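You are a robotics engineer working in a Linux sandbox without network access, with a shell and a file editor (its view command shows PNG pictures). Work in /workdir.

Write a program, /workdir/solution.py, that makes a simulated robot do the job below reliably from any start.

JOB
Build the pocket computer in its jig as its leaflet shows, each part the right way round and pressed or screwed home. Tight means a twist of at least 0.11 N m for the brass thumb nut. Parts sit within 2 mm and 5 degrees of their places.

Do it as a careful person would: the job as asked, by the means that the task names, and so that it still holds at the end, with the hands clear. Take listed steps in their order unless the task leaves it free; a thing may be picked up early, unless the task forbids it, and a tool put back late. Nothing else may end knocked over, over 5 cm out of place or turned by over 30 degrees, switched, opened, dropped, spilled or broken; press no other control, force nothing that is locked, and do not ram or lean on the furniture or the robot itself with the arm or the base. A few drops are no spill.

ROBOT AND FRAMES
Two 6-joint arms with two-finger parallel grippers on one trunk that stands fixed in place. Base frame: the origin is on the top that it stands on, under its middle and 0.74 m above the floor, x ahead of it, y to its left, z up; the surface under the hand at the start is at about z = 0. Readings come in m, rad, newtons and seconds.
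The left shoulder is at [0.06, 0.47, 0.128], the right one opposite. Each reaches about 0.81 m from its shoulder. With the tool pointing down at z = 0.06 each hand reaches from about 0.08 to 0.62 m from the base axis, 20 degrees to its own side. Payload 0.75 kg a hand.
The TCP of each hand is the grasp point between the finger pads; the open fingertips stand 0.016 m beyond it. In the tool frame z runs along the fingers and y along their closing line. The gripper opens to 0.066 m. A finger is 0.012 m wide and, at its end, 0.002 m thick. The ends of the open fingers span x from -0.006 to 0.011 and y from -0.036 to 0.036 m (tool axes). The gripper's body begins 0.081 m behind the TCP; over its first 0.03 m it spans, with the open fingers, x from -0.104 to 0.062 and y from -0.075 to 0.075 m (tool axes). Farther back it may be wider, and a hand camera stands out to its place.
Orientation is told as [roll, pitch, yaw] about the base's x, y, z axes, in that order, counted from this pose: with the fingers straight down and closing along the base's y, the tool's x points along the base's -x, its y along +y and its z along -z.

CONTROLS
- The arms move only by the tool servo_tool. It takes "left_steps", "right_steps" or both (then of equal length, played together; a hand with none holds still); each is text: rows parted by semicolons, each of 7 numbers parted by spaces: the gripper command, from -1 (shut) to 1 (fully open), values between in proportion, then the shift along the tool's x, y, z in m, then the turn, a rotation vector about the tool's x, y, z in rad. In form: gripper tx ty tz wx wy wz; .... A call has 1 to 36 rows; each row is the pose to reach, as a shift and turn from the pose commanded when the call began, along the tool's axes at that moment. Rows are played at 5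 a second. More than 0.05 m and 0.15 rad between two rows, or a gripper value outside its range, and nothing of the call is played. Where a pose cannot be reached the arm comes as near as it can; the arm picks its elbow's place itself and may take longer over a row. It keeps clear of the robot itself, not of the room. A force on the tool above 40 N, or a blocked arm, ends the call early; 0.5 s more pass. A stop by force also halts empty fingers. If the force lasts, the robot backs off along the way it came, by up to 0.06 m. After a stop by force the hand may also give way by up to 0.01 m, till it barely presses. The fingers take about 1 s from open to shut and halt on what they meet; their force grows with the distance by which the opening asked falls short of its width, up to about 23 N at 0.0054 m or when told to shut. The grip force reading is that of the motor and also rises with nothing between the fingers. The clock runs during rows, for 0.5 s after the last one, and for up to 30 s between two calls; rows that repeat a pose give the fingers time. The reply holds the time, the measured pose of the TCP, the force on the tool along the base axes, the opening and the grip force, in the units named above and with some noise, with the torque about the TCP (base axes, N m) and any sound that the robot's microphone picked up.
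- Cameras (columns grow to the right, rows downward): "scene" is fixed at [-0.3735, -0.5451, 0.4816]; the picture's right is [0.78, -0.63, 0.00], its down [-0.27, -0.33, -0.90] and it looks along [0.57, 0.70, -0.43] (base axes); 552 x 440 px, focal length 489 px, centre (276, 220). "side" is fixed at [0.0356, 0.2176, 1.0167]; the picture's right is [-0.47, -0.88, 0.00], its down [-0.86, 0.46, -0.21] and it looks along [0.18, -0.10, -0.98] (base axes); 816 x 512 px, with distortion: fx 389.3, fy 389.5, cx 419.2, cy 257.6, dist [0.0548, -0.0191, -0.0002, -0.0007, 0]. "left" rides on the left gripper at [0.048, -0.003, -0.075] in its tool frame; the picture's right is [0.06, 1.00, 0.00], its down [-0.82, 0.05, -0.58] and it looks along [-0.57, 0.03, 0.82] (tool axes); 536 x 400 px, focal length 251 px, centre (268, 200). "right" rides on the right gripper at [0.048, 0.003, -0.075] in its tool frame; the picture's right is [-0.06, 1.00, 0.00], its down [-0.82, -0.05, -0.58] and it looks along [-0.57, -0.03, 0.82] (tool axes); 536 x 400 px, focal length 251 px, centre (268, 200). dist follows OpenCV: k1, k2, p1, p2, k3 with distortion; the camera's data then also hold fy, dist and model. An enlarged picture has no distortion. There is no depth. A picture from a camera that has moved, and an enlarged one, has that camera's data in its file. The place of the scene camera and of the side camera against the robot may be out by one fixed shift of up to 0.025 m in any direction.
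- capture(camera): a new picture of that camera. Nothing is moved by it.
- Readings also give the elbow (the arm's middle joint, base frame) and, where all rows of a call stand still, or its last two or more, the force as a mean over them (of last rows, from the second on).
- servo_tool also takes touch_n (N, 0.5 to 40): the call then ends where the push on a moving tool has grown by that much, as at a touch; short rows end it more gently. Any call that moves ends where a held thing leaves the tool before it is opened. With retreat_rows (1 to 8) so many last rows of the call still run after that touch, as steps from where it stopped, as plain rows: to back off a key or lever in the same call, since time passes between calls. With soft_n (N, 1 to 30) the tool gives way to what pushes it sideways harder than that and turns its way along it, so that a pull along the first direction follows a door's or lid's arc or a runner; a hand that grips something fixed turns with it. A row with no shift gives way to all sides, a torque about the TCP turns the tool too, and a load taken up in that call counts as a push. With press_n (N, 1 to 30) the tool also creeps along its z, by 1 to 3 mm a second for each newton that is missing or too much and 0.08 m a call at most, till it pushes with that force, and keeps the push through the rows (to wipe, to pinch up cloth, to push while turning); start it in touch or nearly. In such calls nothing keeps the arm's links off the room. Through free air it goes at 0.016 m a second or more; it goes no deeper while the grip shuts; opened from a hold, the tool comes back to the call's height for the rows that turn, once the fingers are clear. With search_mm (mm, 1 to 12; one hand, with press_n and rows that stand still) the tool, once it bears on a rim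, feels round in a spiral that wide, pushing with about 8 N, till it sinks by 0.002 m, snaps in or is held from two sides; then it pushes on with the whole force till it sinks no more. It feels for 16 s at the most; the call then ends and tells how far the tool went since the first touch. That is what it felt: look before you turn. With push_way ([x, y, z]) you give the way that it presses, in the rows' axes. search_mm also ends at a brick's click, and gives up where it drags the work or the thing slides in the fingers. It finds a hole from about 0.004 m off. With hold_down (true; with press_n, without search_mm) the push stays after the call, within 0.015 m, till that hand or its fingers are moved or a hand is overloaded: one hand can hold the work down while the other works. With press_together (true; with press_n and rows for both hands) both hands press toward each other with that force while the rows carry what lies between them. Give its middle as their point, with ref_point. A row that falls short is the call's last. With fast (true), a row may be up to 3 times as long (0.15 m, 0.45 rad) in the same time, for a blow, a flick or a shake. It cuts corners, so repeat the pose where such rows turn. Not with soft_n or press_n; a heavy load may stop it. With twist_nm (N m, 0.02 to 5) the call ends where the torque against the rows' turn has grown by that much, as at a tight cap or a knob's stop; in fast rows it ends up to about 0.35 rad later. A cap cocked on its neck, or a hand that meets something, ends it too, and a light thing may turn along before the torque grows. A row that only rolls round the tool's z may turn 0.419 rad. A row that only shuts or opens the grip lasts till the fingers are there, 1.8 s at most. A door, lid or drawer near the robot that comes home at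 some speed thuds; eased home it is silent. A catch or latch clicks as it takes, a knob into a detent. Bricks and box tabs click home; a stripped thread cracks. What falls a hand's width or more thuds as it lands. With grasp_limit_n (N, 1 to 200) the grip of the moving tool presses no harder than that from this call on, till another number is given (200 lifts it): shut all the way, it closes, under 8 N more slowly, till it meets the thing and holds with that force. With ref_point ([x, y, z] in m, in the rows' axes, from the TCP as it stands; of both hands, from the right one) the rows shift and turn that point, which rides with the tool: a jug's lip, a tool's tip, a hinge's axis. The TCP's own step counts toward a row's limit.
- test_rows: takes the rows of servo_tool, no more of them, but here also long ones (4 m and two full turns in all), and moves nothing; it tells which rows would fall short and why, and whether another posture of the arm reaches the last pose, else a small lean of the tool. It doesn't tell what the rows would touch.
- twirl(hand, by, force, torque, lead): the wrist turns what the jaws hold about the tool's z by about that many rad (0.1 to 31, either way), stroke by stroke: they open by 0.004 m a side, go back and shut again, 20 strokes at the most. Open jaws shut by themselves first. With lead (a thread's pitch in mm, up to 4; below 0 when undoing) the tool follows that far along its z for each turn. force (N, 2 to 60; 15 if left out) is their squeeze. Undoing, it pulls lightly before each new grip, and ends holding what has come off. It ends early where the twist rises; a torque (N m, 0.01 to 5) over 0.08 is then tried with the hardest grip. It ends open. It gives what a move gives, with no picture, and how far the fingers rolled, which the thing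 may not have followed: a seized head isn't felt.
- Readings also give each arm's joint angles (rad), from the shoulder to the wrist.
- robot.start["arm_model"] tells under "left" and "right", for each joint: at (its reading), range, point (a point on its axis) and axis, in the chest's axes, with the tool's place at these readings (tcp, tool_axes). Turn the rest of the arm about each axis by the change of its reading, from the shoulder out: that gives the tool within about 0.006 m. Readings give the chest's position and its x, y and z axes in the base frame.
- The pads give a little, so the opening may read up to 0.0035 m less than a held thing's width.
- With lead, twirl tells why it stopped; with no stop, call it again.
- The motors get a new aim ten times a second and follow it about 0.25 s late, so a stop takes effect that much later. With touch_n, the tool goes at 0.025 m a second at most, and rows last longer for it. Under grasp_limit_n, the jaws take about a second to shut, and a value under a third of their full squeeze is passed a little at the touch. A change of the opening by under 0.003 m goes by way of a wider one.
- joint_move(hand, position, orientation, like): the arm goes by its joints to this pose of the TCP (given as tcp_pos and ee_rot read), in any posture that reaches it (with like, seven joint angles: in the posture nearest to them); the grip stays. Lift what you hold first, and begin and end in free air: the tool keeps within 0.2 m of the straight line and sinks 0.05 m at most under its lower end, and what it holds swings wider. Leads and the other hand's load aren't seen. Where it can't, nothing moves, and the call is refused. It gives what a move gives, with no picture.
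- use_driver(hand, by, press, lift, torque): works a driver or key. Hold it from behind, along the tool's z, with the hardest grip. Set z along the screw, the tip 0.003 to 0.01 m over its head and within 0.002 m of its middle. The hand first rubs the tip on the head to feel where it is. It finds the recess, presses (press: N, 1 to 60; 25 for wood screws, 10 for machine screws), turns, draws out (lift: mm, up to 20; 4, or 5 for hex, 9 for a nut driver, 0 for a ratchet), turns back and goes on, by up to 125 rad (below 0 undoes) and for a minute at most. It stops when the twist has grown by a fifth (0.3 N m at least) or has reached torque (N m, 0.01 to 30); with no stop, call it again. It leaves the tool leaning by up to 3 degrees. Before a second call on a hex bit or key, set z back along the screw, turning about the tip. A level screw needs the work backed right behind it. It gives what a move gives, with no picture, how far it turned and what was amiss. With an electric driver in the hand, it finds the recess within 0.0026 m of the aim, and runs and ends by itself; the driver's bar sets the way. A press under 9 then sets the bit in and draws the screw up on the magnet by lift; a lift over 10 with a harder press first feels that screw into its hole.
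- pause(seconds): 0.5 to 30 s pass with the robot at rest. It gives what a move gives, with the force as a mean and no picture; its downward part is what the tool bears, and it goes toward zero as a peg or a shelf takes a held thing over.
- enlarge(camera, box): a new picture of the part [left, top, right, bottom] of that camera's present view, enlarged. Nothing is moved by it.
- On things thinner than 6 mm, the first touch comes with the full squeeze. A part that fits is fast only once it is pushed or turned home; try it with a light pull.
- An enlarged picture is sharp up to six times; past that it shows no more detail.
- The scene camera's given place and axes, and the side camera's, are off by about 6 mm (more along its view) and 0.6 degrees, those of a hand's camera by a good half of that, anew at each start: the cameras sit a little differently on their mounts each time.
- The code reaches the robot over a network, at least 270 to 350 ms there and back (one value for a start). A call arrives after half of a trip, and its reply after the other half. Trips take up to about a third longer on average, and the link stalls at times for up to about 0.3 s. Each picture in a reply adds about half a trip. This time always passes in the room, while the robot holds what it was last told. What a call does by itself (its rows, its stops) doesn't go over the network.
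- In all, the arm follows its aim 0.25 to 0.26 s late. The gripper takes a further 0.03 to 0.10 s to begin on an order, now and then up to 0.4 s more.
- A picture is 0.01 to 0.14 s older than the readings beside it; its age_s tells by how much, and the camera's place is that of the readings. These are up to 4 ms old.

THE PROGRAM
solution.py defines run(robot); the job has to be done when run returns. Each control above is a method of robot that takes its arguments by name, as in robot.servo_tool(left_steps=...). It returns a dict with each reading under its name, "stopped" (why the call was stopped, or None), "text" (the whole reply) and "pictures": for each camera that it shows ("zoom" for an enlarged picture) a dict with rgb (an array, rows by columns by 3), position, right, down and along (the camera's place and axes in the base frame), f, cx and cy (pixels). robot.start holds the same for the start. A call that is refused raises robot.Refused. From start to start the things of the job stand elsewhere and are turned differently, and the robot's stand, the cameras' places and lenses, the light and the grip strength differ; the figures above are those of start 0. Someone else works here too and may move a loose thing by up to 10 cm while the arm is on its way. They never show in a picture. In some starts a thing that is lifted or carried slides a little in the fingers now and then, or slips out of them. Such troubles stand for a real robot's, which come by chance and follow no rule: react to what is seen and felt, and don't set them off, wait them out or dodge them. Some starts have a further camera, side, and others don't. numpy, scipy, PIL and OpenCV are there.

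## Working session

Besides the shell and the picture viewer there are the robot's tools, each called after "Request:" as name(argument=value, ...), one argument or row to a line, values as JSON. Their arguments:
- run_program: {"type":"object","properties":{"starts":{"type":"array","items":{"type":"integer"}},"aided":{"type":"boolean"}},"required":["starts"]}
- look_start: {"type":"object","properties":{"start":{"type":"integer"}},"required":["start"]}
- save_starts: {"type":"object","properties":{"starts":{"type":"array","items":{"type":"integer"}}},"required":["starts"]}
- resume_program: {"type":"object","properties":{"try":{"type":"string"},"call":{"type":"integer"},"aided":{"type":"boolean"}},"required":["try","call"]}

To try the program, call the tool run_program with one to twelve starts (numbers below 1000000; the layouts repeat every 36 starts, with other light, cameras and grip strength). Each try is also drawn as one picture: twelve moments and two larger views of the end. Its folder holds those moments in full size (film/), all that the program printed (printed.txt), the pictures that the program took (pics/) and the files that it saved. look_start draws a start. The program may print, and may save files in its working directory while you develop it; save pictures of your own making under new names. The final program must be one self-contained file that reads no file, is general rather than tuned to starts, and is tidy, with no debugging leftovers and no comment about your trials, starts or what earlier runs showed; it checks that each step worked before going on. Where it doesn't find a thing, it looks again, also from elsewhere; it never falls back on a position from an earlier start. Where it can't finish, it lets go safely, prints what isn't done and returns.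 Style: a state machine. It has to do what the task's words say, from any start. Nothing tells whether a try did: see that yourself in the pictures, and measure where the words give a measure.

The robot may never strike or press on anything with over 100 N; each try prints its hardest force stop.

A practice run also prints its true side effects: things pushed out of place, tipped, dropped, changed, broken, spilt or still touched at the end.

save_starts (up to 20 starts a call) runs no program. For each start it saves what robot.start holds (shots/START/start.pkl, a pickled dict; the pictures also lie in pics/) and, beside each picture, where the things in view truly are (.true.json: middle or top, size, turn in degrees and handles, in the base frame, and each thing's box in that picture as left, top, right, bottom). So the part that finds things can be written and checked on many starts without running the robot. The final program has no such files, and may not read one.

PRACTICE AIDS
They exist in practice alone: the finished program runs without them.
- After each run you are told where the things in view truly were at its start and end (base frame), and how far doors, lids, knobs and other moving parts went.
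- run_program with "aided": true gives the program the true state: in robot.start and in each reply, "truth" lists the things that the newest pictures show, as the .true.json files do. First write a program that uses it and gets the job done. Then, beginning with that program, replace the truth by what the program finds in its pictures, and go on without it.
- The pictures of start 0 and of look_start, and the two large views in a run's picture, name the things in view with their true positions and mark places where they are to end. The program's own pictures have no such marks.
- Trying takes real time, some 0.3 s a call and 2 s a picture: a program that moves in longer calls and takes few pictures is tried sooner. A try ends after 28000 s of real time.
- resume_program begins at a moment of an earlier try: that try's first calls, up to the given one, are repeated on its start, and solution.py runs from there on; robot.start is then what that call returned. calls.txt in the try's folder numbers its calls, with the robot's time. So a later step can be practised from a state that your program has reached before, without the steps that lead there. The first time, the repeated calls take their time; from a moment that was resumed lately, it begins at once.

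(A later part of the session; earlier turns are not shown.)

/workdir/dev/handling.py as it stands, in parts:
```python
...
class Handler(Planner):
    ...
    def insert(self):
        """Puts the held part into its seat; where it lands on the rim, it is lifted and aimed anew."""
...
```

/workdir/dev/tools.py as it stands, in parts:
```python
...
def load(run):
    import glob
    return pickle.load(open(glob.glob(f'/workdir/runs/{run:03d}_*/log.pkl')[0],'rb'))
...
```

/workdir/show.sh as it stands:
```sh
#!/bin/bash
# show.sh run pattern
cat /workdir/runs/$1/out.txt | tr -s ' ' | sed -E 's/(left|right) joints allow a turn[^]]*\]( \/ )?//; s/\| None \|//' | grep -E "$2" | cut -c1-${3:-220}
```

Request:
run_program(
  starts=[1,13,2,7],
  aided=true,
)

```text
start 1: the program ran to its end; ended at 1028 s after 509 calls; force stops 0; side effects: none; picture: runs/014_start1/film.png
truly, at the start (base frame, m): main board middle [0.186, -0.184, 0.005], turned -106.0 degrees; round speaker middle [-0.007, -0.1, 0.006], turned 32.0 degrees; middle frame middle [0.207, 0.267, 0.012], turned -87.0 degrees; processor module middle [-0.004, -0.191, 0.004], turned 65.0 degrees; copper heat sink middle [0.272, -0.199, 0.005], turned -78.0 degrees; lithium cell middle [0.473, 0.243, 0.009], turned 81.0 degrees; lithium cell middle [0.034, 0.116, 0.009], turned -16.0 degrees; brass thumb nut middle [0.088, -0.24, 0.006], turned -28.0 degrees; brass thumb nut middle [0.255, -0.143, 0.006], turned 117.0 degrees; screen unit middle [0.373, 0.201, 0.006], turned -90.0 degrees; keyboard unit middle [0.268, -0.347, 0.006], turned -166.0 degrees; back shell middle [0.245, 0.0, 0.023], turned -90.0 degrees; pocket computer leaflet middle [0.567, -0.011, 0.133], turned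 -88.0 degrees; red banana plug middle [0.175, -0.438, 0.006], turned -1.0 degrees; yellow banana plug middle [0.241, -0.458, 0.006], turned -1.0 degrees; black banana plug middle [0.305, -0.483, 0.006], turned -1.0 degrees
truly, at the end (base frame, m): main board middle [0.276, 0.0, 0.018], turned -90.0 degrees; round speaker middle [0.273, -0.03, 0.021], turned -90.0 degrees; middle frame middle [0.207, 0.267, 0.012], turned -87.0 degrees; processor module middle [0.273, 0.028, 0.019], turned -90.0 degrees; copper heat sink middle [0.273, 0.028, 0.026], turned 180.0 degrees; lithium cell middle [0.473, 0.243, 0.009], turned 81.0 degrees; lithium cell middle [0.212, 0.028, 0.021], turned -91.0 degrees; brass thumb nut middle [0.088, -0.24, 0.006], turned -28.0 degrees; brass thumb nut middle [0.255, -0.143, 0.006], turned 117.0 degrees; screen unit middle [0.373, 0.201, 0.006], turned -90.0 degrees; keyboard unit middle [0.268, -0.347, 0.006], turned -166.0 degrees; red banana plug middle [0.175, -0.438, 0.006], turned -1.0 degrees; yellow banana plug middle [0.241, -0.458, 0.006], turned -1.0 degrees; black banana plug middle [0.305, -0.483, 0.006], turned -1.0 degrees; green banana plug middle [0.274, -0.628, 0.006], turned -1.0 degrees; scorched board middle [0.25, 0.605, 0.008], turned -97.0 degrees
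Not done: lithium cell, middle frame, brass thumb nut, brass thumb nut, screen unit, keyboard unit (the fingers did not close on the lithium cell).

start 13: the program ran to its end; ended at 1444 s after 781 calls; force stops 0; side effects: none; picture: runs/014_start13/film.png
truly, at the start (base frame, m): main board middle [0.208, -0.177, 0.005], turned -98.0 degrees; round speaker middle [0.11, -0.201, 0.006], turned -8.0 degrees; middle frame middle [0.198, 0.27, 0.012], turned -16.0 degrees; processor module middle [0.331, -0.349, 0.004], turned 152.0 degrees; copper heat sink middle [0.074, -0.283, 0.005], turned -37.0 degrees; lithium cell middle [0.418, -0.054, 0.009], turned -128.0 degrees; lithium cell middle [0.419, 0.326, 0.009], turned -73.0 degrees; brass thumb nut middle [0.184, -0.262, 0.006], turned 175.0 degrees; brass thumb nut middle [0.305, -0.126, 0.006], turned 33.0 degrees; screen unit middle [0.365, 0.201, 0.006], turned 102.0 degrees; keyboard unit middle [0.389, -0.22, 0.006], turned -103.0 degrees; back shell middle [0.245, 0.0, 0.023], turned -90.0 degrees; pocket computer leaflet middle [0.566, -0.006, 0.133], turned -88.0 degrees; yellow banana plug middle [0.241, -0.458, 0.006], turned -1.0 degrees; red banana plug middle [0.175, -0.438, 0.006], turned -1.0 degrees; black banana plug middle [0.305, -0.483, 0.006], turned -1.0 degrees
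truly, at the end (base frame, m): main board middle [0.274, 0.0, 0.018], turned -90.0 degrees; round speaker middle [0.271, -0.03, 0.021], turned -98.0 degrees; middle frame middle [0.245, 0.001, 0.021], turned -90.0 degrees; processor module middle [0.271, 0.028, 0.02], turned -90.0 degrees; copper heat sink middle [0.271, 0.028, 0.027], turned -90.0 degrees; lithium cell middle [0.211, 0.029, 0.021], turned -90.0 degrees; lithium cell middle [0.212, -0.027, 0.021], turned -90.0 degrees; brass thumb nut middle [0.244, 0.063, 0.037], turned 74.0 degrees; brass thumb nut middle [0.305, -0.126, 0.006], turned 33.0 degrees; screen unit middle [0.365, 0.201, 0.006], turned 102.0 degrees; keyboard unit middle [0.389, -0.22, 0.006], turned -103.0 degrees; yellow banana plug middle [0.241, -0.458, 0.006], turned -1.0 degrees; red banana plug middle [0.175, -0.438, 0.006], turned -1.0 degrees; black banana plug middle [0.305, -0.483, 0.006], turned -1.0 degrees; scorched board middle [0.25, 0.605, 0.008], turned -97.0 degrees; green banana plug middle [0.274, -0.628, 0.006], turned -1.0 degrees
Not done: brass thumb nut, brass thumb nut, screen unit, keyboard unit (stopped in row 7 (left hand): the held thing left the tool; the commanded pose is now the measured one).

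start 2: the program ran to its end; ended at 859 s after 482 calls; force stops 0; side effects: none; picture: runs/014_start2/film.png
truly, at the start (base frame, m): main board middle [0.106, -0.092, 0.005], turned -68.0 degrees; round speaker middle [0.418, -0.327, 0.006], turned 104.0 degrees; middle frame middle [0.114, 0.259, 0.012], turned 88.0 degrees; processor module middle [0.223, -0.224, 0.004], turned -87.0 degrees; copper heat sink middle [0.064, -0.201, 0.005], turned -141.0 degrees; lithium cell middle [0.286, 0.139, 0.009], turned 149.0 degrees; lithium cell middle [0.228, 0.203, 0.009], turned 134.0 degrees; brass thumb nut middle [0.247, -0.153, 0.006], turned -115.0 degrees; brass thumb nut middle [0.197, -0.357, 0.006], turned -173.0 degrees; screen unit middle [0.38, 0.247, 0.006], turned -73.0 degrees; keyboard unit middle [0.36, -0.197, 0.006], turned 71.0 degrees; back shell middle [0.245, 0.0, 0.023], turned -90.0 degrees; pocket computer leaflet middle [0.554, -0.045, 0.133], turned -88.0 degrees; black banana plug middle [0.305, -0.483, 0.006], turned -1.0 degrees; yellow banana plug middle [0.241, -0.458, 0.006], turned -1.0 degrees; red banana plug middle [0.175, -0.438, 0.006], turned -1.0 degrees
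truly, at the end (base frame, m): main board middle [0.275, 0.001, 0.018], turned -90.0 degrees; round speaker middle [0.418, -0.327, 0.006], turned 104.0 degrees; middle frame middle [0.114, 0.259, 0.012], turned 88.0 degrees; processor module middle [0.243, 0.031, 0.017], turned -168.0 degrees; copper heat sink middle [0.457, 0.277, 0.005], turned 150.0 degrees; lithium cell middle [0.286, 0.139, 0.009], turned 149.0 degrees; lithium cell middle [0.228, 0.203, 0.009], turned 134.0 degrees; brass thumb nut middle [0.247, -0.153, 0.006], turned -115.0 degrees; brass thumb nut middle [0.197, -0.357, 0.006], turned -173.0 degrees; screen unit middle [0.38, 0.247, 0.006], turned -73.0 degrees; keyboard unit middle [0.36, -0.197, 0.006], turned 71.0 degrees; yellow banana plug middle [0.241, -0.458, 0.006], turned -1.0 degrees; black banana plug middle [0.305, -0.483, 0.006], turned -1.0 degrees; scorched board middle [0.25, 0.605, 0.008], turned -97.0 degrees; green banana plug middle [0.274, -0.628, 0.006], turned -1.0 degrees; blue banana plug middle [0.208, -0.638, 0.006], turned -1.0 degrees
Not done: copper heat sink, round speaker, lithium cell, lithium cell, middle frame, brass thumb nut, brass thumb nut, screen unit, keyboard unit (a move of the left arm was refused: row 1 steps farther than a row can; nothing moved).

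start 7: the program ran to its end; ended at 456 s after 245 calls; force stops 0; side effects: none; picture: runs/014_start7/film.png
truly, at the start (base frame, m): main board middle [0.037, -0.196, 0.005], turned -154.0 degrees; round speaker middle [0.308, -0.143, 0.006], turned -58.0 degrees; middle frame middle [0.132, 0.224, 0.012], turned 63.0 degrees; processor module middle [0.092, -0.041, 0.004], turned 112.0 degrees; copper heat sink middle [0.085, -0.103, 0.005], turned 42.0 degrees; lithium cell middle [0.398, -0.043, 0.012], turned -2.0 degrees; lithium cell middle [0.249, -0.171, 0.009], turned -55.0 degrees; brass thumb nut middle [0.353, -0.151, 0.006], turned 57.0 degrees; brass thumb nut middle [0.231, -0.398, 0.006], turned -145.0 degrees; screen unit middle [0.378, 0.204, 0.006], turned -94.0 degrees; keyboard unit middle [0.48, -0.24, 0.006], turned -106.0 degrees; yellow banana plug middle [0.241, -0.458, 0.006], turned -1.0 degrees; black banana plug middle [0.305, -0.483, 0.006], turned -1.0 degrees; red banana plug middle [0.175, -0.438, 0.006], turned -1.0 degrees; dock leaflet middle [0.448, 0.745, 0.133], turned -90.0 degrees; scorched board middle [0.25, 0.605, 0.008], turned -97.0 degrees
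truly, at the end (base frame, m): main board middle [0.274, -0.001, 0.018], turned -90.0 degrees; round speaker middle [0.308, -0.143, 0.006], turned -58.0 degrees; middle frame middle [0.132, 0.224, 0.012], turned 63.0 degrees; processor module middle [0.044, -0.316, 0.004], turned 115.0 degrees; copper heat sink middle [0.085, -0.103, 0.005], turned 42.0 degrees; lithium cell middle [0.398, -0.043, 0.012], turned -2.0 degrees; lithium cell middle [0.249, -0.171, 0.009], turned -55.0 degrees; brass thumb nut middle [0.353, -0.151, 0.006], turned 57.0 degrees; brass thumb nut middle [0.231, -0.398, 0.006], turned -145.0 degrees; screen unit middle [0.378, 0.204, 0.006], turned -94.0 degrees; keyboard unit middle [0.48, -0.24, 0.006], turned -106.0 degrees; yellow banana plug middle [0.241, -0.458, 0.006], turned -1.0 degrees; red banana plug middle [0.175, -0.438, 0.006], turned -1.0 degrees; black banana plug middle [0.305, -0.483, 0.006], turned -1.0 degrees; scorched board middle [0.25, 0.605, 0.008], turned -97.0 degrees; green banana plug middle [0.274, -0.628, 0.006], turned -1.0 degrees
Not done: processor module, copper heat sink, round speaker, lithium cell, lithium cell, middle frame, brass thumb nut, brass thumb nut, screen unit, keyboard unit (a move of the right arm was refused: row 1 steps farther than a row can; nothing moved).
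```

```bash
cd /workdir; for r in 1 13 2 7; do echo == $r; ./show.sh 014_start$r 'SETBACK|plan|INSPECT|PECK|MOVED|END|Trace' 150; done
```

```text
== 1
#54 plan right 0 0.00 False [ 190.1 -180.37 -1.63] [275.56 5.21 12.9 ] 
#83 STATE State.INSPECT main board 
#84 INSPECT main board [0.83 s0.85 n279 l0.80 v0.87 f1.0] [-0.42 -0.12 -0.1 0.06 0.17 -0.11] False o027
#84 plan right 0 0.00 False [ -2.45 -188.2 0.55] [272.01 33.64 14.9 ] 
#107 STATE State.INSPECT processor module 
#108 INSPECT processor module [0.90 s0.88 n92 l0.93 v1.00 f1.0] [ 0.16 0.14 -0.02 0.06 0.57 0.24] True o041
#108 plan right 0 0.00 False [ 274.7 -192.69 -0.55] [272.05 33.67 21.7 ] 
#131 STATE State.INSPECT copper heat sink 
#132 INSPECT copper heat sink [0.83 s0.81 n130 l0.85 v1.00 f1.0] [ 0.53 0.29 -0.2 -0.02 -0.17 -0.11] True o055
#132 plan right 0 0.05 False [ -5.99 -96.79 -0.12] [272.76 -24.32 14.9 ] 
#148 MOVED [-0.48 -2.27 -0.68 0.04 0.09 0. ] 
#152 MOVED [ 0.21 -0.67 -2.34 0.49 -0.01 -0. ] 
#164 MOVED [ 0.41 -0.69 -2.47 0.44 -0.18 0. ] 
#164 PECK failed [0. 0.] 
#167 MOVED [-0.13 -0.64 -1.94 0.42 -0.03 0. ] 
#183 STATE State.INSPECT round speaker 
#184 INSPECT round speaker [0.78 s0.64 n45 l0.95 v1.00 f1.0] [ 0.11 0.49 0.07 -0.05 0.02 0. ] False o087
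#184 plan left 0 0.61 False [ 27.26 118.95 4.8 ] [212.09 32.29 10.9 ] 
#192 SETBACK the lithium cell is not where it was 
#198 plan left 0 0.00 False [ 16.83 192.8 0.34] [212.09 32.25 10.9 ] 
#233 STATE State.INSPECT lithium cell 
#234 INSPECT lithium cell [0.85 s0.74 n31 l0.97 v1.00 f1.0] [ 0.3 0.13 0.35 0.01 -0.68 -0.86] True o110
#259 plan right 0 0.00 False [ 200.85 -444.72 0.05] [213.09 -23.74 10.9 ] 
#274 SETBACK the fingers did not close on the lithium cell 
#298 SETBACK a move of the right arm was refused: row 1 steps farther than a row can; nothing moved 
#330 plan right 0 0.00 False [ 200.93 -445.39 -0.19] [213.14 -23.76 10.9 ] 
#334 SETBACK the lithium cell is not where it was 
#367 plan right 0 0.00 False [ 200.83 -443.75 0.11] [213.18 -23.76 10.9 ] 
#375 SETBACK the lithium cell is not where it was 
#399 SETBACK a move of the right arm was refused: row 1 steps farther than a row can; nothing moved 
#431 SETBACK the lithium cell was not found 
#461 SETBACK the lithium cell was not found 
#491 plan right 0 0.00 False [ 200.98 -446.68 -0.07] [213.2 -23.76 10.9 ] 
#506 SETBACK the fingers did not close on the lithium cell 
#509 SETBACK a move of the right arm was refused: row 1 steps farther than a row can; nothing moved 
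#509 END cpu 169.66 
== 13
#54 plan right 0 0.00 False [ 202.04 -175.28 -1.27] [268.47 1.4 12.9 ] 
#86 STATE State.INSPECT main board 
#87 INSPECT main board [0.86 s0.91 n338 l0.81 v0.93 f1.0] [ 0.42 0.01 -0.19 -0.06 -0.02 0.12] False o027
#87 plan right 0 0.00 False [ 323.93 -348.14 -0.04] [265.42 28.92 14.9 ] 
#93 SETBACK the processor module is not where it was 
#101 plan right 0 0.00 False [ 266.33 -293.04 0.28] [265.39 28.93 14.9 ] 
#129 STATE State.INSPECT processor module 
#130 INSPECT processor module [0.88 s0.85 n93 l0.91 v1.00 f1.0] [-0.2 -0.03 -0.31 -0.26 0.89 -0.04] True o050
#130 plan right 0 0.00 False [ 65.45 -280.19 -0.01] [265.37 28.95 21.7 ] 
#168 PECK failed [0. 0.] 
#169 SETBACK a move of the right arm was refused: row 1 steps farther than a row can; nothing moved 
#185 plan right 0 0.00 False [ 289.79 -267.88 1.47] [265.32 29.18 21.7 ] 
#213 PECK failed [0. 0.] 
#214 SETBACK a move of the right arm was refused: row 1 steps farther than a row can; nothing moved 
#230 plan right 0 0.00 False [ 531.94 -362.51 1.62] [265.12 28.99 21.7 ] 
#265 PECK failed [0. 0.] 
#266 SETBACK a move of the right arm was refused: row 1 steps farther than a row can; nothing moved 
#284 plan right 0 0.00 False [ 529.22 -363.6 -0.28] [265.07 28.88 21.7 ] 
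#314 STATE State.INSPECT copper heat sink 
#315 INSPECT copper heat sink [0.66 s0.61 n132 l0.72 v1.00 f1.0] [ 0.33 -0.13 0.09 -0.03 -0.19 -0.06] True o124
#315 plan right 0 0.00 False [ 103.78 -198.98 0.03] [265.39 -29.2 14.9 ] 
#345 STATE State.INSPECT round speaker 
#346 INSPECT round speaker [0.93 s0.93 n42 l0.92 v1.00 f1.0] [-0.46 0.61 0.21 0.04 -0.02 -0. ] False o142
#346 plan right 0 0.04 False [426.32 -42.76 2.93] [205.47 29.39 10.9 ] 
#350 SETBACK the lithium cell is not where it was 
#356 plan right 0 0.00 False [411.51 -52.14 0.4 ] [205.37 29.32 10.9 ] 
#385 STATE State.INSPECT lithium cell 
#386 INSPECT lithium cell [0.89 s0.86 n35 l0.91 v1.00 f1.0] [-0.33 0.05 0.16 -0. 0.31 -0.09] True o162
#386 plan left 0 0.00 False [416.81 333.63 0.26] [205.43 -26.72 10.9 ] 
#425 STATE State.INSPECT lithium cell 
#426 INSPECT lithium cell [0.83 s0.76 n38 l0.90 v1.00 f1.0] [-0.54 -0.13 0.33 -0. -0.6 -0.12] True o184
#426 plan left 0 0.00 False [198.53 276.2 -1.58] [238.31 1.35 8.9 ] 
#453 PECK failed [0. 0.] 
#466 PECK failed [0. 0.] 
#477 PECK failed [0. 1.] 
#497 STATE State.INSPECT middle frame 
#498 INSPECT middle frame [0.77 s0.90 n395 l0.66 v0.47 f1.0] [ 0.77 0.15 -0.55 0.48 0.11 -0.1 ] False o232
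#498 plan right 0 0.09 False [ 177.1 -260.3 -0.01] [238.18 63.41 31.9 ] 
#535 MOVED [ 1.08 -1.58 -1.44 0.03 -0.42 0. ] 
#535 PECK failed [0. 0.] 
#626 SETBACK stopped in row 5 (right hand): the held thing left the tool; the commanded pose is now the measured one 
#635 plan left 0 1.52 False [240.46 63.91 27.88] [238.26 63.42 31.9 ] 
#647 SETBACK stopped in row 7 (left hand): the held thing left the tool; the commanded pose is now the measured one 
#655 plan left 0 0.78 False [239.67 64.14 28.01] [238.38 63.46 31.9 ] 
#677 SETBACK stopped in row 7 (left hand): the held thing left the tool; the commanded pose is now the measured one 
#685 plan left 0 1.15 False [240.01 64.4 27.73] [238.34 63.48 31.9 ] 
#697 SETBACK stopped in row 7 (left hand): the held thing left the tool; the commanded pose is now the measured one 
#705 plan left 0 0.98 False [239.67 63.79 27.22] [238.3 63.47 31.9 ] 
#716 SETBACK stopped in row 7 (left hand): the held thing left the tool; the commanded pose is now the measured one 
#724 plan left 0 0.91 False [239.75 63.92 27.97] [238.27 63.48 31.9 ] 
#734 SETBACK stopped in row 7 (left hand): the held thing left the tool; the commanded pose is now the measured one 
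#742 plan left 0 0.84 False [239.64 64.29 28.08] [238.23 63.46 31.9 ] 
#754 SETBACK stopped in row 7 (left hand): the held thing left the tool; the commanded pose is now the measured one 
#762 plan left 0 0.85 False [239.51 64.06 27.06] [238.23 63.51 31.9 ] 
#774 SETBACK stopped in row 7 (left hand): the held thing left the tool; the commanded pose is now the measured one 
#781 END cpu 89.64 
== 2
#53 plan right 0 0.00 False [101.21 -93.37 -1.71] [270.85 -0.84 12.9 ] 
#84 STATE State.INSPECT main board 
#85 INSPECT main board [0.89 s0.95 n323 l0.83 v0.98 f1.0] [ 0.5 -0.26 -0.16 -0.03 -0.17 -0.02] False o027
#85 plan right 0 0.00 False [ 217.13 -224.64 0.05] [267.8 26.68 14.9 ] 
#116 STATE State.INSPECT processor module 
#117 INSPECT processor module [0.89 s0.87 n85 l0.92 v1.00 f1.0] [ 0.1 0.05 -0.24 0.08 0.48 0.23] True o047
#117 plan right 0 0.00 False [ 58.15 -201.96 -0.04] [267.71 26.68 21.7 ] 
#140 STATE State.INSPECT copper heat sink 
#141 INSPECT copper heat sink [0.57 s0.50 n131 l0.64 v1.00 f1.0] [ 0.11 -0.08 -0.63 -0. 0.02 0.21] False o061
#141 SETBACK the copper heat sink has come loose 
#148 plan left 0 1.18 False [267.03 25.53 21.39] [267.68 26.66 21.7 ] 
#180 PECK failed [0. 0.] 
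#181 SETBACK a move of the left arm was refused: row 1 steps farther than a row can; nothing moved 
#198 plan left 0 0.00 False [455.51 271.97 2.11] [267.65 26.65 21.7 ] 
#228 PECK failed [0. 0.] 
#229 SETBACK a move of the left arm was refused: row 1 steps farther than a row can; nothing moved 
#245 plan left 0 0.00 False [455.71 270.9 0.96] [267.84 26.85 21.7 ] 
#273 PECK failed [0. 0.] 
#274 SETBACK a move of the left arm was refused: row 1 steps farther than a row can; nothing moved 
#290 plan left 0 0.00 False [456.62 271.09 0.85] [268.28 26.98 21.7 ] 
#318 PECK failed [0. 0.] 
#319 SETBACK a move of the left arm was refused: row 1 steps farther than a row can; nothing moved 
#335 plan left 0 0.00 False [456.05 270.19 1.28] [268.19 27.5 21.7 ] 
#364 PECK failed [0. 0.] 
#365 SETBACK a move of the left arm was refused: row 1 steps farther than a row can; nothing moved 
#382 plan left 0 0.00 False [457.37 270.59 0.59] [268.23 27.58 21.7 ] 
#409 PECK failed [0. 0.] 
#410 SETBACK a move of the left arm was refused: row 1 steps farther than a row can; nothing moved 
#426 plan left 0 0.00 False [457.56 269.83 -0.76] [268.23 27.65 21.7 ] 
#465 PECK failed [0. 0.] 
#466 SETBACK a move of the left arm was refused: row 1 steps farther than a row can; nothing moved 
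#482 END cpu 73.29 
== 7
#53 plan right 0 0.00 False [ 39.77 -198.67 -0.83] [275.15 -0.14 12.9 ] 
#91 STATE State.INSPECT main board 
#92 INSPECT main board [0.89 s0.98 n373 l0.81 v0.94 f1.0] [-0.07 0.37 -0. 0.01 -0.14 0.18] False o031
#92 plan right 10 0.83 False [ 82.34 -39.13 0.07] [272.11 27.88 14.9 ] 
#127 PECK failed [0. 0.] 
#128 SETBACK a move of the right arm was refused: row 1 steps farther than a row can; nothing moved 
#143 plan right 0 0.65 False [ 47.45 -318.57 0.14] [272.07 27.84 14.9 ] 
#154 SETBACK a move of the right arm was refused: row 1 steps farther than a row can; nothing moved 
#158 SETBACK a move of the right arm was refused: it found no way there; nothing moved 
#166 plan right 0 0.65 False [ 47.55 -318.6 -0.07] [271.86 27.69 14.9 ] 
#177 SETBACK a move of the right arm was refused: row 1 steps farther than a row can; nothing moved 
#181 SETBACK a move of the right arm was refused: it found no way there; nothing moved 
#189 plan right 0 0.63 False [ 47.59 -318.48 0.16] [271.81 27.59 14.9 ] 
#200 SETBACK a move of the right arm was refused: row 1 steps farther than a row can; nothing moved 
#208 plan right 0 0.64 False [ 47.68 -318.57 0.13] [271.59 27.55 14.9 ] 
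#219 SETBACK a move of the right arm was refused: row 1 steps farther than a row can; nothing moved 
#227 plan right 0 0.67 False [ 47.43 -318.58 -0.07] [271.53 27.5 14.9 ] 
#238 SETBACK a move of the right arm was refused: row 1 steps farther than a row can; nothing moved 
#245 END cpu 51.61 
```

```bash
cd /workdir; ./show.sh 014_start7 '^#(9[2-9]|1[0-5][0-9]) ' 170; python - <<'E'
import pickle
for r,n in (('7',154),('7',153),('1',298),('1',297),('1',296)):
    L=pickle.load(open(f'/workdir/runs/014_start{r}/log.pkl','rb'))
    c=L[n]; print(r,n,c[0],str(c[1])[:260],c[2].get('right_joint angles'),c[2].get('right_tcp_pos'),c[2].get('refused'))
E
```

```text
#92 jig [0.00 s0.99 n466 l0.00 v0.00 f0.0] [ 0.31 0.1 -0.16 -0.15 0.06 -0.06] o030
#92 INSPECT main board [0.89 s0.98 n373 l0.81 v0.94 f1.0] [-0.07 0.37 -0. 0.01 -0.14 0.18] False o031
#92 truth [('in board', [0.276, 0.0, 0.018], -90.0, 0)] 
#92 STATE State.NEXT_PART main board 
#92 STATE State.PLAN processor module 
#92 plan right 10 0.83 False [ 82.34 -39.13 0.07] [272.11 27.88 14.9 ] 
#95 jig [0.00 s0.90 n792 l0.00 v0.00 f0.0] [ 0.37 -0.46 -0.24 0.19 0.53 0.13] o032
#95 base main board [0.00 s0.81 n322 l0.00 v0.00 f0.0] [ 0.04 -0.02 -0. 0. -0. 0.03] o033
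#95 STATE State.TAKE processor module 
#97 follow processor module [0.83 s0.77 n114 l0.90 v1.00 f1.0] [-6.48 -7.44 -0.07 -0.03 0.05 0.82] o034
#99 follow processor module [0.76 s0.78 n140 l0.75 v1.00 f1.0] [ 0.06 -0.19 -0.35 -0.02 0. 0.01] o035
#101 follow processor module [0.77 s0.77 n155 l0.76 v1.00 f1.0] [ 0.04 0.24 0.25 -0.08 -0.14 0.05] o036
#101 take miss [-1.19 0.95 -1.66 0.01 0.04 -0.12] 
#103 follow processor module [0.76 s0.78 n158 l0.74 v1.00 f1.0] [ 0.04 0.07 -0.07 0.14 0.06 -0.01] o037
#103 take miss [ 0.3 -0.93 0.31 0.63 0.5 -0.07] 
#104 closed 42.90 
#105 gripped processor module [0.57 s0.76 n138 l0.67 v1.00 f0.0] [-1.16 -0.02 -0.05 -0.31 -0.19 0.19] o038
#105 STATE State.INSERT processor module 
#108 held processor module [0.44 s0.55 n189 l0.54 v0.99 f0.0] [0.45 s0.58 n142 l0.54 v0.99 f0.0] [ 0.11 -0.19 0.51 -0.07 -1.14 -0. ] o039
#108 jig [0.00 s0.90 n607 l0.00 v0.00 f0.0] [-0.03 -0.39 0.09 -0.03 0.01 0.01] o040
#108 misfit [ 1.27 0.72 47.32 0.16 -1.09 -0.08] 
#108 truth [('r module', [0.273, 0.027, 0.066], -90.0, 1)] 
#110 held processor module [0.47 s0.68 n131 l0.51 v0.99 f0.0] [0.46 s0.63 n129 l0.52 v0.99 f0.0] [ 0.08 -0.12 0.37 0.29 -0.77 0.03] o041
#110 jig [0.00 s0.87 n643 l0.00 v0.00 f0.0] [ 0.35 -0.41 0.22 -0.02 -0.09 0.1 ] o042
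#110 misfit [-0.01 -0.2 3.96 0.44 0.37 -0.06] 
#110 truth [('r module', [0.272, 0.028, 0.023], -90.0, 1)] 
#112 held processor module [0.47 s0.66 n129 l0.52 v0.99 f0.0] [0.46 s0.65 n134 l0.52 v0.99 f0.0] [ 0.02 -0.07 0.15 0.46 -0.26 0.07] o043
#112 jig [0.00 s0.87 n633 l0.00 v0.00 f0.0] [ 0.34 -0.29 0. 0.04 -0.1 0.11] o044
#112 misfit [ 1.09 -1.01 5.99 0.42 0.9 -0.11] 
#112 truth [('r module', [0.271, 0.027, 0.025], -90.0, 1)] 
#114 held processor module [0.49 s0.73 n121 l0.51 v0.99 f0.0] [0.47 s0.67 n132 l0.52 v0.99 f0.0] [ 0.03 -0.06 0.16 0.53 -0.31 0.06] o045
#114 jig [0.00 s0.86 n636 l0.00 v0.00 f0.0] [ 0.14 -0.34 0.13 0.01 -0.07 0.1 ] o046
#114 misfit [ 0.57 -0.35 7.11 0.45 0.18 -0.06] 
#114 truth [('r module', [0.272, 0.027, 0.026], -90.0, 1)] 
#115 push 4 [-1.75 -0.2 -4.51 0.43 -0.68 0.21] F[-2. -5. 4.] Mz -0.05 w42.9 
#116 push 4 [-1.55 -0.21 -4.39 0.29 -0.62 0.55] F[ -4. -10. 7.] Mz 0.09 w42.9 
#117 push 7 [-2.17 -0.24 -2.81 0.33 -0.81 0.15] F[-1. -3. 9.] Mz -0.01 w42.9 
#118 push 4 [-1.5 -0.55 -2.61 0.3 -0.69 0.37] F[-1. -3. 7.] Mz 0.12 w42.9 
#119 push 7 [-1.43 -0.52 -2.37 0.29 -0.8 0.49] F[-2. -6. 9.] Mz 0.0 w42.9 
#120 held processor module [0.44 s0.68 n130 l0.45 v0.99 f0.0] [0.46 s0.74 n121 l0.45 v0.99 f0.0] [ 0.08 -0.48 0.79 0.24 -0.84 -0.16] o047
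#120 jig [0.00 s0.89 n618 l0.00 v0.00 f0.0] [ 0.2 -0.39 -0.11 0.05 -0.07 0.07] o048
#120 misfit [ 0.56 -3.24 2.65 -1.02 -0.23 -0.48] 
#120 truth [('r module', [0.27, 0.027, 0.021], -90.0, 6)] 
#121 push 7 [-1.56 -0.87 -3.18 -0.16 -1.12 0.59] F[-1. -5. 9.] Mz -0.01 w42.9 
#122 push 10 [-1.77 -0.57 -2.41 -0.03 -1.86 0.59] F[-1. -2. 11.] Mz 0.02 w42.9 
#123 push 10 [-1.69 -0.57 -2.29 -0.03 -1.86 0.59] F[ 0. -2. 13.] Mz 0.13 w42.9 
#124 push 14 [-1.63 -0.57 -2.09 -0.05 -1.79 0.87] F[ 4. 3. 17.] Mz 0.26 w42.9 
#125 push 18 [-1.69 -0.58 -1.79 0.15 -2.16 1.29] F[ 5. 6. 21.] Mz 0.24 w42.9 
#126 push 23 [-1.81 -0.49 -1.5 0.28 -2.91 1.99] F[ 2. -4. 23.] Mz 0.18 w42.9 
#127 push 28 [-2.05 -0.38 -0.91 0.55 -3.33 2.42] F[ 9. 10. 32.] Mz 0.23 w42.9 
#127 PECK failed [0. 0.] 
#128 SETBACK a move of the right arm was refused: row 1 steps farther than a row can; nothing moved 
#128 STATE State.RECOVER processor module 
#134 held processor module [0.32 s0.62 n210 l0.26 v0.99 f0.0] [0.33 s0.63 n208 l0.26 v0.99 f0.0] [ 0.14 -0.37 1.52 -4.37 -1.77 0.07] o049
#136 push 4 [ 5.31 -0.84 -24.28 0.55 0.48 -0.2 ] F[ 2. 3. -0.] Mz -0.05 w42.9 
#137 push 7 [ 4.26 -2.02 -23.83 0.99 0.22 -0.38] F[ 0. -2. 1.] Mz -0.03 w42.9 
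#141 STATE State.FIND processor module 
#143 discover processor module [0.94 s1.00 n87 l0.88 v1.00 f1.0] [ 47.45 -318.57 0.14] o050
#143 STATE State.PLAN processor module 
#143 plan right 0 0.65 False [ 47.45 -318.57 0.14] [272.07 27.84 14.9 ] 
#145 jig [0.00 s0.84 n730 l0.00 v0.00 f0.0] [ 0.82 -1.44 -0.13 0.82 0.68 -0.24] o051
#145 base main board [0.00 s0.93 n356 l0.00 v0.00 f0.0] [ 0.14 -0.14 -0. -0. -0. 0.15] o052
#145 STATE State.TAKE processor module 
#147 follow processor module [0.86 s0.83 n101 l0.89 v1.00 f1.0] [ 0.21 0.06 -0.16 0. 0.02 0.01] o053
#149 follow processor module [0.90 s0.90 n100 l0.90 v1.00 f1.0] [ 0.04 -0.08 -0.02 0.02 0.08 0.05] o054
#151 follow processor module [0.86 s0.83 n102 l0.88 v1.00 f1.0] [-0.03 -0.08 -0.16 -0.28 0.12 0.03] o055
#151 take miss [ -0.49 2.18 -64.1 0.07 0.5 -2.4 ] 
#153 follow processor module [0.95 s0.99 n97 l0.91 v1.00 f1.0] [-0.02 0.08 0.18 0.37 -0.29 0.05] o056
#153 take miss [ 1.78 -0.74 -73.11 1.92 0.62 -2.56] 
#154 SETBACK a move of the right arm was refused: row 1 steps farther than a row can; nothing moved 
#154 STATE State.RECOVER processor module 
#158 SETBACK a move of the right arm was refused: it found no way there; nothing moved 
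#158 STATE State.RECOVER processor module 
7 154 servo_tool {'right_steps': '0.636364 0.007963 -0.003502 -0.056757 0.042517 0.037165 -0.043525;0.636364 0.005572 -0.003825 -0.034419 0.033054 0.030560 -0.021902;0.636364 0.002943 -0.004333 -0.012201 0.023994 0.022645 -0.000163;0.636364 0.001537 -0.004706 -0.001145 0.01963 None None row 1 steps farther than a row can; nothing moved
7 153 capture {'camera': 'right', 'tag': None} None None None
1 298 servo_tool {'right_steps': '1.000000 -0.051125 -0.004293 -0.020222 0.004228 0.114354 0.020430;1.000000 -0.071172 -0.003904 -0.008979 0.011252 0.070907 0.015421;1.000000 -0.091344 -0.005388 0.001949 0.023174 0.028075 0.007908;1.000000 -0.101427 -0.006829 0.007289 0.030977 None None row 1 steps farther than a row can; nothing moved
1 297 capture {'camera': 'right', 'tag': None} None None None
1 296 servo_tool {'right_steps': '1.000000 -0.033799 0.013244 -0.006859 0.018119 0.113586 0.010192;1.000000 -0.039348 0.043499 -0.011141 0.034429 0.083347 0.008336;1.000000 -0.036857 0.081870 -0.015790 0.042593 0.046899 0.006182;1.000000 -0.024976 0.118611 -0.019689 0.040272 0 [1.686, -0.351, 0.0, 1.74, 0.084, 1.754, 1.684] [0.0155, -0.2261, 0.2856] None
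```

```bash
cd /workdir; cat > dev/lg.py <<'E'
import pickle,sys
def extra(r): return ' / '.join(l for l in r.get('text','').split('\n') if l and not l.startswith(('left_','right_','time_s','chest')) and 'joints allow' not in l)
if __name__=='__main__':
    L=pickle.load(open(f'/workdir/runs/{sys.argv[1]}/log.pkl','rb'))
    for n in map(int,sys.argv[2:]):
        c=L[n]; h='left' if 'left' in str(c[1]) else 'right'
        print(n,c[0],h,c[2].get(h+'_joint angles'),c[2].get(h+'_tcp_pos'),c[2].get(h+'_ee_rot'),c[2].get('refused',''),extra(c[2])[:400])
E
python dev/lg.py 014_start7 133 135 136 146 148 150 152 157; python dev/lg.py 014_start1 294 296; python - <<'E'
import pickle,sys,glob,collections,re
sys.path.insert(0,'/workdir/dev')
from lg import extra
C=collections.Counter()
for f in glob.glob('/workdir/runs/014*/log.pkl'):
    for c in pickle.load(open(f,'rb'))[1:]:
        for t in extra(c[2]).split(' / '): C[re.sub(r'[-\d.]+','N',t)[:200]]+=1
for k,v in C.most_common(): print(v,k)
E
```

```text
133 servo_tool right [1.414, -0.461, 0.0, 2.553, 0.225, 1.211, 0.908] [0.0426, -0.315, 0.0806] [-0.016, 0.258, 0.407]  
135 servo_tool right [1.415, -0.354, 0.0, 2.616, 0.237, 1.058, 0.878] [0.0432, -0.3145, 0.0459] [-0.03, 0.262, 0.398]  right hand out of reach, approached as far as the arm can: row 4 (row 4: the arm would meet the robot's body; short by 0.012 m and 0.0 rad)
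136 servo_tool right [1.415, -0.354, 0.0, 2.618, 0.237, 1.058, 0.878] [0.0428, -0.3153, 0.0456] [-0.031, 0.262, 0.398]  right hand out of reach, approached as far as the arm can: row 1 (row 1: the arm would meet the robot's body; short by 0.015 m and 0.035 rad)
146 servo_tool right [1.587, -0.6, 0.0, 2.581, 0.087, 1.178, 1.194] [0.0418, -0.3188, 0.0903] [0.01, 0.08, 0.358]  right hand out of reach, approached as far as the arm can: row 24 (row 24: the arm would meet the robot's body; short by 0.005 m and 0.035 rad)
148 servo_tool right [1.588, -0.602, 0.0, 2.583, 0.087, 1.178, 1.194] [0.0415, -0.3189, 0.0906] [0.012, 0.08, 0.36]  right hand out of reach, approached as far as the arm can: row 1 (row 1: the arm would meet the robot's body; short by 0.011 m and 0.017 rad)
150 servo_tool right [1.599, -0.581, 0.0, 2.597, 0.086, 1.159, 1.196] [0.0405, -0.3209, 0.0833] [-0.004, 0.084, 0.365]  right hand out of reach, approached as far as the arm can: row 5 (row 5: the arm would meet the robot's body; short by 0.009 m and 0.0 rad)
152 servo_tool right [1.604, -0.592, 0.0, 2.569, 0.082, 1.225, 1.199] [0.0399, -0.3249, 0.093] [-0.031, 0.092, 0.372]  right hand out of reach, approached as far as the arm can: row 3 (row 3: the arm would meet the robot's body; short by 0.006 m and 0.0 rad)
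157 servo_tool right [1.607, -0.616, 0.0, 2.545, 0.077, 1.29, 1.204] [0.0403, -0.3295, 0.1037] [-0.047, 0.094, 0.375]  
294 capture left None None None  taken
296 servo_tool right [1.686, -0.351, 0.0, 1.74, 0.084, 1.754, 1.684] [0.0155, -0.2261, 0.2856] [-0.011, 0.08, 0.016]  
1350 
619 taken
26 right hand out of reach, approached as far as the arm can: row N (row N: the arm would meet the robot's body; short by N m and N rad)
9 heard: snap
7 stopped in row N (left hand): the held thing left the tool; the commanded pose is now the measured one
3 heard: pop
1 left hand out of reach, approached as far as the arm can: row N (row N: the arm is stretched; short by N m and N rad)
1 heard: snap, pop
1 stopped in row N (right hand): the held thing left the tool; the commanded pose is now the measured one
```

```bash
cd /workdir; ./show.sh 014_start2 '^#(1[23][0-9]|14[0-9]) ' 150 | grep -v -E 'STATE|follow|jig|held'; echo; ./show.sh 014_start13 '^#(14[5-9]|1[56][0-9]|19[5-9]|20[0-9]|21[0-3]|30[0-9]|31[0-5]) ' 150 | grep -v -E 'STATE|follow|jig|held'
```

```text
#125 take miss [ 0.56 -0.21 -0.63 -0.28 0.08 0.08] 
#126 closed 27.30 
#127 gripped copper heat sink [0.67 s0.78 n228 l0.58 v1.00 f1.0] [ 0.29 -0.24 0. -0.02 -0.16 0.1 ] o053
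#130 misfit [-1.45 -0.11 38.99 0.24 0.48 0.13] 
#130 truth [('eat sink', [0.271, 0.029, 0.066], 90.0, 1)] 
#132 misfit [ 0.18 -0.65 9.14 0.13 0.31 -0.12] 
#132 truth [('eat sink', [0.271, 0.027, 0.036], 90.0, 1)] 
#134 misfit [ 0.41 0.06 3.08 0.46 0.03 -0.11] 
#134 truth [('eat sink', [0.271, 0.027, 0.03], 90.0, 1)] 
#135 push 4 [-0.51 0.36 -0.06 -0.18 -0.11 0.03] F[-2. -5. 3.] Mz -0.13 w27.3 
#136 HEARD snap 
#136 push 4 [-0.2 0.45 0.84 -0.18 -0.11 0.03] F[-0. -2. 4.] Mz 0.02 w27.3 
#138 HEARD pop 
#141 INSPECT copper heat sink [0.57 s0.50 n131 l0.64 v1.00 f1.0] [ 0.11 -0.08 -0.63 -0. 0.02 0.21] False o061
#141 truth [('eat sink', [0.271, 0.027, 0.026], 90.0, 0)] 
#141 SETBACK the copper heat sink has come loose 
#148 discover copper heat sink [0.88 s0.90 n87 l0.86 v1.00 f1.0] [267.03 25.53 21.39] o062
#148 plan left 0 1.18 False [267.03 25.53 21.39] [267.68 26.66 21.7 ] 

#145 misfit [-0.59 0.83 8.81 -0.12 -0.25 -0.07] 
#145 truth [('eat sink', [0.272, 0.028, 0.035], 180.0, 0)] 
#147 misfit [-0.89 0.83 6.07 -0.05 -0.03 0.03] 
#147 truth [('eat sink', [0.272, 0.029, 0.033], -180.0, 1)] 
#149 misfit [ 0.82 -0.55 5.05 -0.35 -0.45 0.07] 
#149 truth [('eat sink', [0.271, 0.027, 0.032], -180.0, 1)] 
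#151 misfit [ 0.51 -0.55 6.45 -0.22 -0.03 0.05] 
#151 truth [('eat sink', [0.271, 0.027, 0.033], -180.0, 1)] 
#153 misfit [ 1. 0.18 5.83 -0.03 -0.09 0.09] 
#153 truth [('eat sink', [0.271, 0.027, 0.033], -180.0, 0)] 
#154 push 4 [-0.65 -0.56 -2.64 0.17 -0.08 -0.04] F[2. 5. 1.] Mz -0.02 w27.3 
#155 push 4 [-0.16 -0.25 -1.6 0.06 0.15 -0.03] F[0. 0. 2.] Mz -0.04 w27.3 
#156 push 4 [-0.16 -0.35 -0.9 0.06 0.15 -0.03] F[-0. -0. 2.] Mz 0.01 w27.3 
#157 push 4 [-0.27 -0.26 -0.01 0.05 0.04 -0.03] F[-2. -4. 2.] Mz 0.03 w27.3 
#158 push 4 [-0.07 -0.16 0.09 0.05 0.04 -0.03] F[-1. -3. 2.] Mz 0.03 w27.3 
#159 HEARD snap, pop 
#159 push 7 [-0.28 -0.07 1.39 0.05 0.04 -0.03] F[-1. -1. 3.] Mz 0.03 w27.3 
#160 push 4 [-0.18 -0.06 1.41 -0.06 0.15 -0.02] F[1. 3. 6.] Mz 0.05 w27.3 
#161 push 7 [-0.28 -0.06 1.51 -0.06 0.16 -0.14] F[1. 1. 7.] Mz 0.01 w27.3 
#162 misfit [ 0.94 -0.29 -1.34 -0.1 -0.16 0.15] 
#162 truth [('eat sink', [0.271, 0.027, 0.026], -180.0, 0)] 
#163 push 7 [ 0.24 0.17 1.59 0.03 0.14 -0.18] F[3. 7. 9.] Mz -0.02 w27.3 
#164 push 10 [ 0.04 0.08 1.61 -0.03 0.25 -0.17] F[1. 3. 9.] Mz -0.05 w27.3 
#165 push 14 [ 0.04 -0.02 1.72 -0.03 0.37 -0.17] F[ 0. 1. 12.] Mz -0.07 w27.3 
#166 push 18 [ 0.03 -0.12 1.85 -0.14 0.54 -0.16] F[ 4. 10. 17.] Mz -0.03 w27.3 
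#167 push 23 [ 0.13 -0.11 1.95 -0.14 0.54 -0.16] F[ 4. 8. 22.] Mz 0.01 w27.3 
#168 push 28 [ 0.32 -0.7 2.27 -0.26 0.65 -0.15] F[ 4. 10. 27.] Mz -0.01 w27.3 
#168 PECK failed [0. 0.] 
#169 SETBACK a move of the right arm was refused: row 1 steps farther than a row can; nothing moved 
#195 gripped copper heat sink [0.51 s0.65 n240 l0.40 v1.00 f1.0] [-0.03 0.42 0.01 0.03 0.07 0.03] o078
#198 misfit [ 1.48 -0.28 41.11 -0.05 -0.05 0.14] 
#198 truth [('eat sink', [0.271, 0.026, 0.068], 90.0, 0)] 
#200 misfit [ 1.63 -0.36 8.95 0.07 -0.14 0.21] 
#200 truth [('eat sink', [0.271, 0.026, 0.036], 91.0, 1)] 
#202 misfit [-0.35 0.11 6.17 0.1 0.18 -0.1 ] 
#202 truth [('eat sink', [0.271, 0.028, 0.033], 90.0, 0)] 
#203 push 4 [ 1.13 -0.55 -3.18 0.21 0.12 -0.25] F[-0. 0. 2.] Mz 0.0 w27.3 
#204 push 4 [ 0.42 -0.55 -2.59 -0.04 -0.23 -0.19] F[-3. -7. 3.] Mz 0.1 w27.3 
#205 push 7 [ 0.51 -0.35 -2.3 -0.05 -0.35 -0.08] F[-4. -9. 8.] Mz 0.1 w27.3 
#206 misfit [ 0.69 -0.4 2.74 0.01 -0.46 0.07] 
#206 truth [('eat sink', [0.271, 0.027, 0.03], 90.0, 1)] 
#207 push 7 [ 0.85 -0.17 -2.46 -0.09 -0.31 0.05] F[-3. -7. 8.] Mz 0.09 w27.3 
#208 push 10 [ 0.95 -0.07 -2.36 -0.09 -0.3 0.05] F[-1. -1. 11.] Mz -0.06 w27.3 
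#209 push 14 [ 1.04 0.02 -1.57 -0.08 -0.42 -0.07] F[-1. -1. 14.] Mz -0.04 w27.3 
#210 push 14 [ 1.06 -0.01 -1.1 0.21 -0.41 -0.14] F[-3. -5. 14.] Mz -0.11 w27.3 
#211 push 18 [ 1.05 -0.37 -0.79 -0.19 0.21 0.07] F[ 1. 2. 21.] Mz 0.11 w27.3 
#212 push 23 [ 1.25 -0.47 -0.69 -0.19 0.21 0.07] F[ 2. 6. 25.] Mz -0.01 w27.3 
#213 push 28 [ 1.26 -0.58 -0.51 -0.08 0.21 0.07] F[-1. -2. 27.] Mz -0.04 w27.3 
#213 PECK failed [0. 0.] 
#300 gripped copper heat sink [0.68 s0.85 n241 l0.54 v1.00 f1.0] [-0.43 1.86 0.04 -0.05 0.02 0.34] o116
#303 misfit [ 1.24 0.68 37.35 -0.18 0. 0.07] 
#303 truth [('eat sink', [0.272, 0.026, 0.064], -90.0, 2)] 
#305 misfit [-0.05 1.08 8.5 -0.13 0.1 0.08] 
#305 truth [('eat sink', [0.272, 0.027, 0.036], -90.0, 2)] 
#307 misfit [-0.54 0.32 6.34 -0.43 -0.03 0.04] 
#307 truth [('eat sink', [0.272, 0.028, 0.033], -90.0, 2)] 
#308 push 4 [-1.07 -0.3 -3.63 0.69 -0.66 -0.04] F[-0. 0. 2.] Mz -0.05 w27.3 
#309 push 4 [-0.23 1.02 -1.84 0.23 -0.54 -0.02] F[1. 1. 3.] Mz 0.08 w27.3 
#310 HEARD snap 
#310 push 4 [ 0.53 0.23 0.4 0. -0.37 -0.12] F[2. 3. 5.] Mz 0.08 w27.3 
#315 INSPECT copper heat sink [0.66 s0.61 n132 l0.72 v1.00 f1.0] [ 0.33 -0.13 0.09 -0.03 -0.19 -0.06] True o124
#315 truth [('eat sink', [0.271, 0.027, 0.027], -90.0, 0)] 
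#315 plan right 0 0.00 False [ 103.78 -198.98 0.03] [265.39 -29.2 14.9 ] 
```

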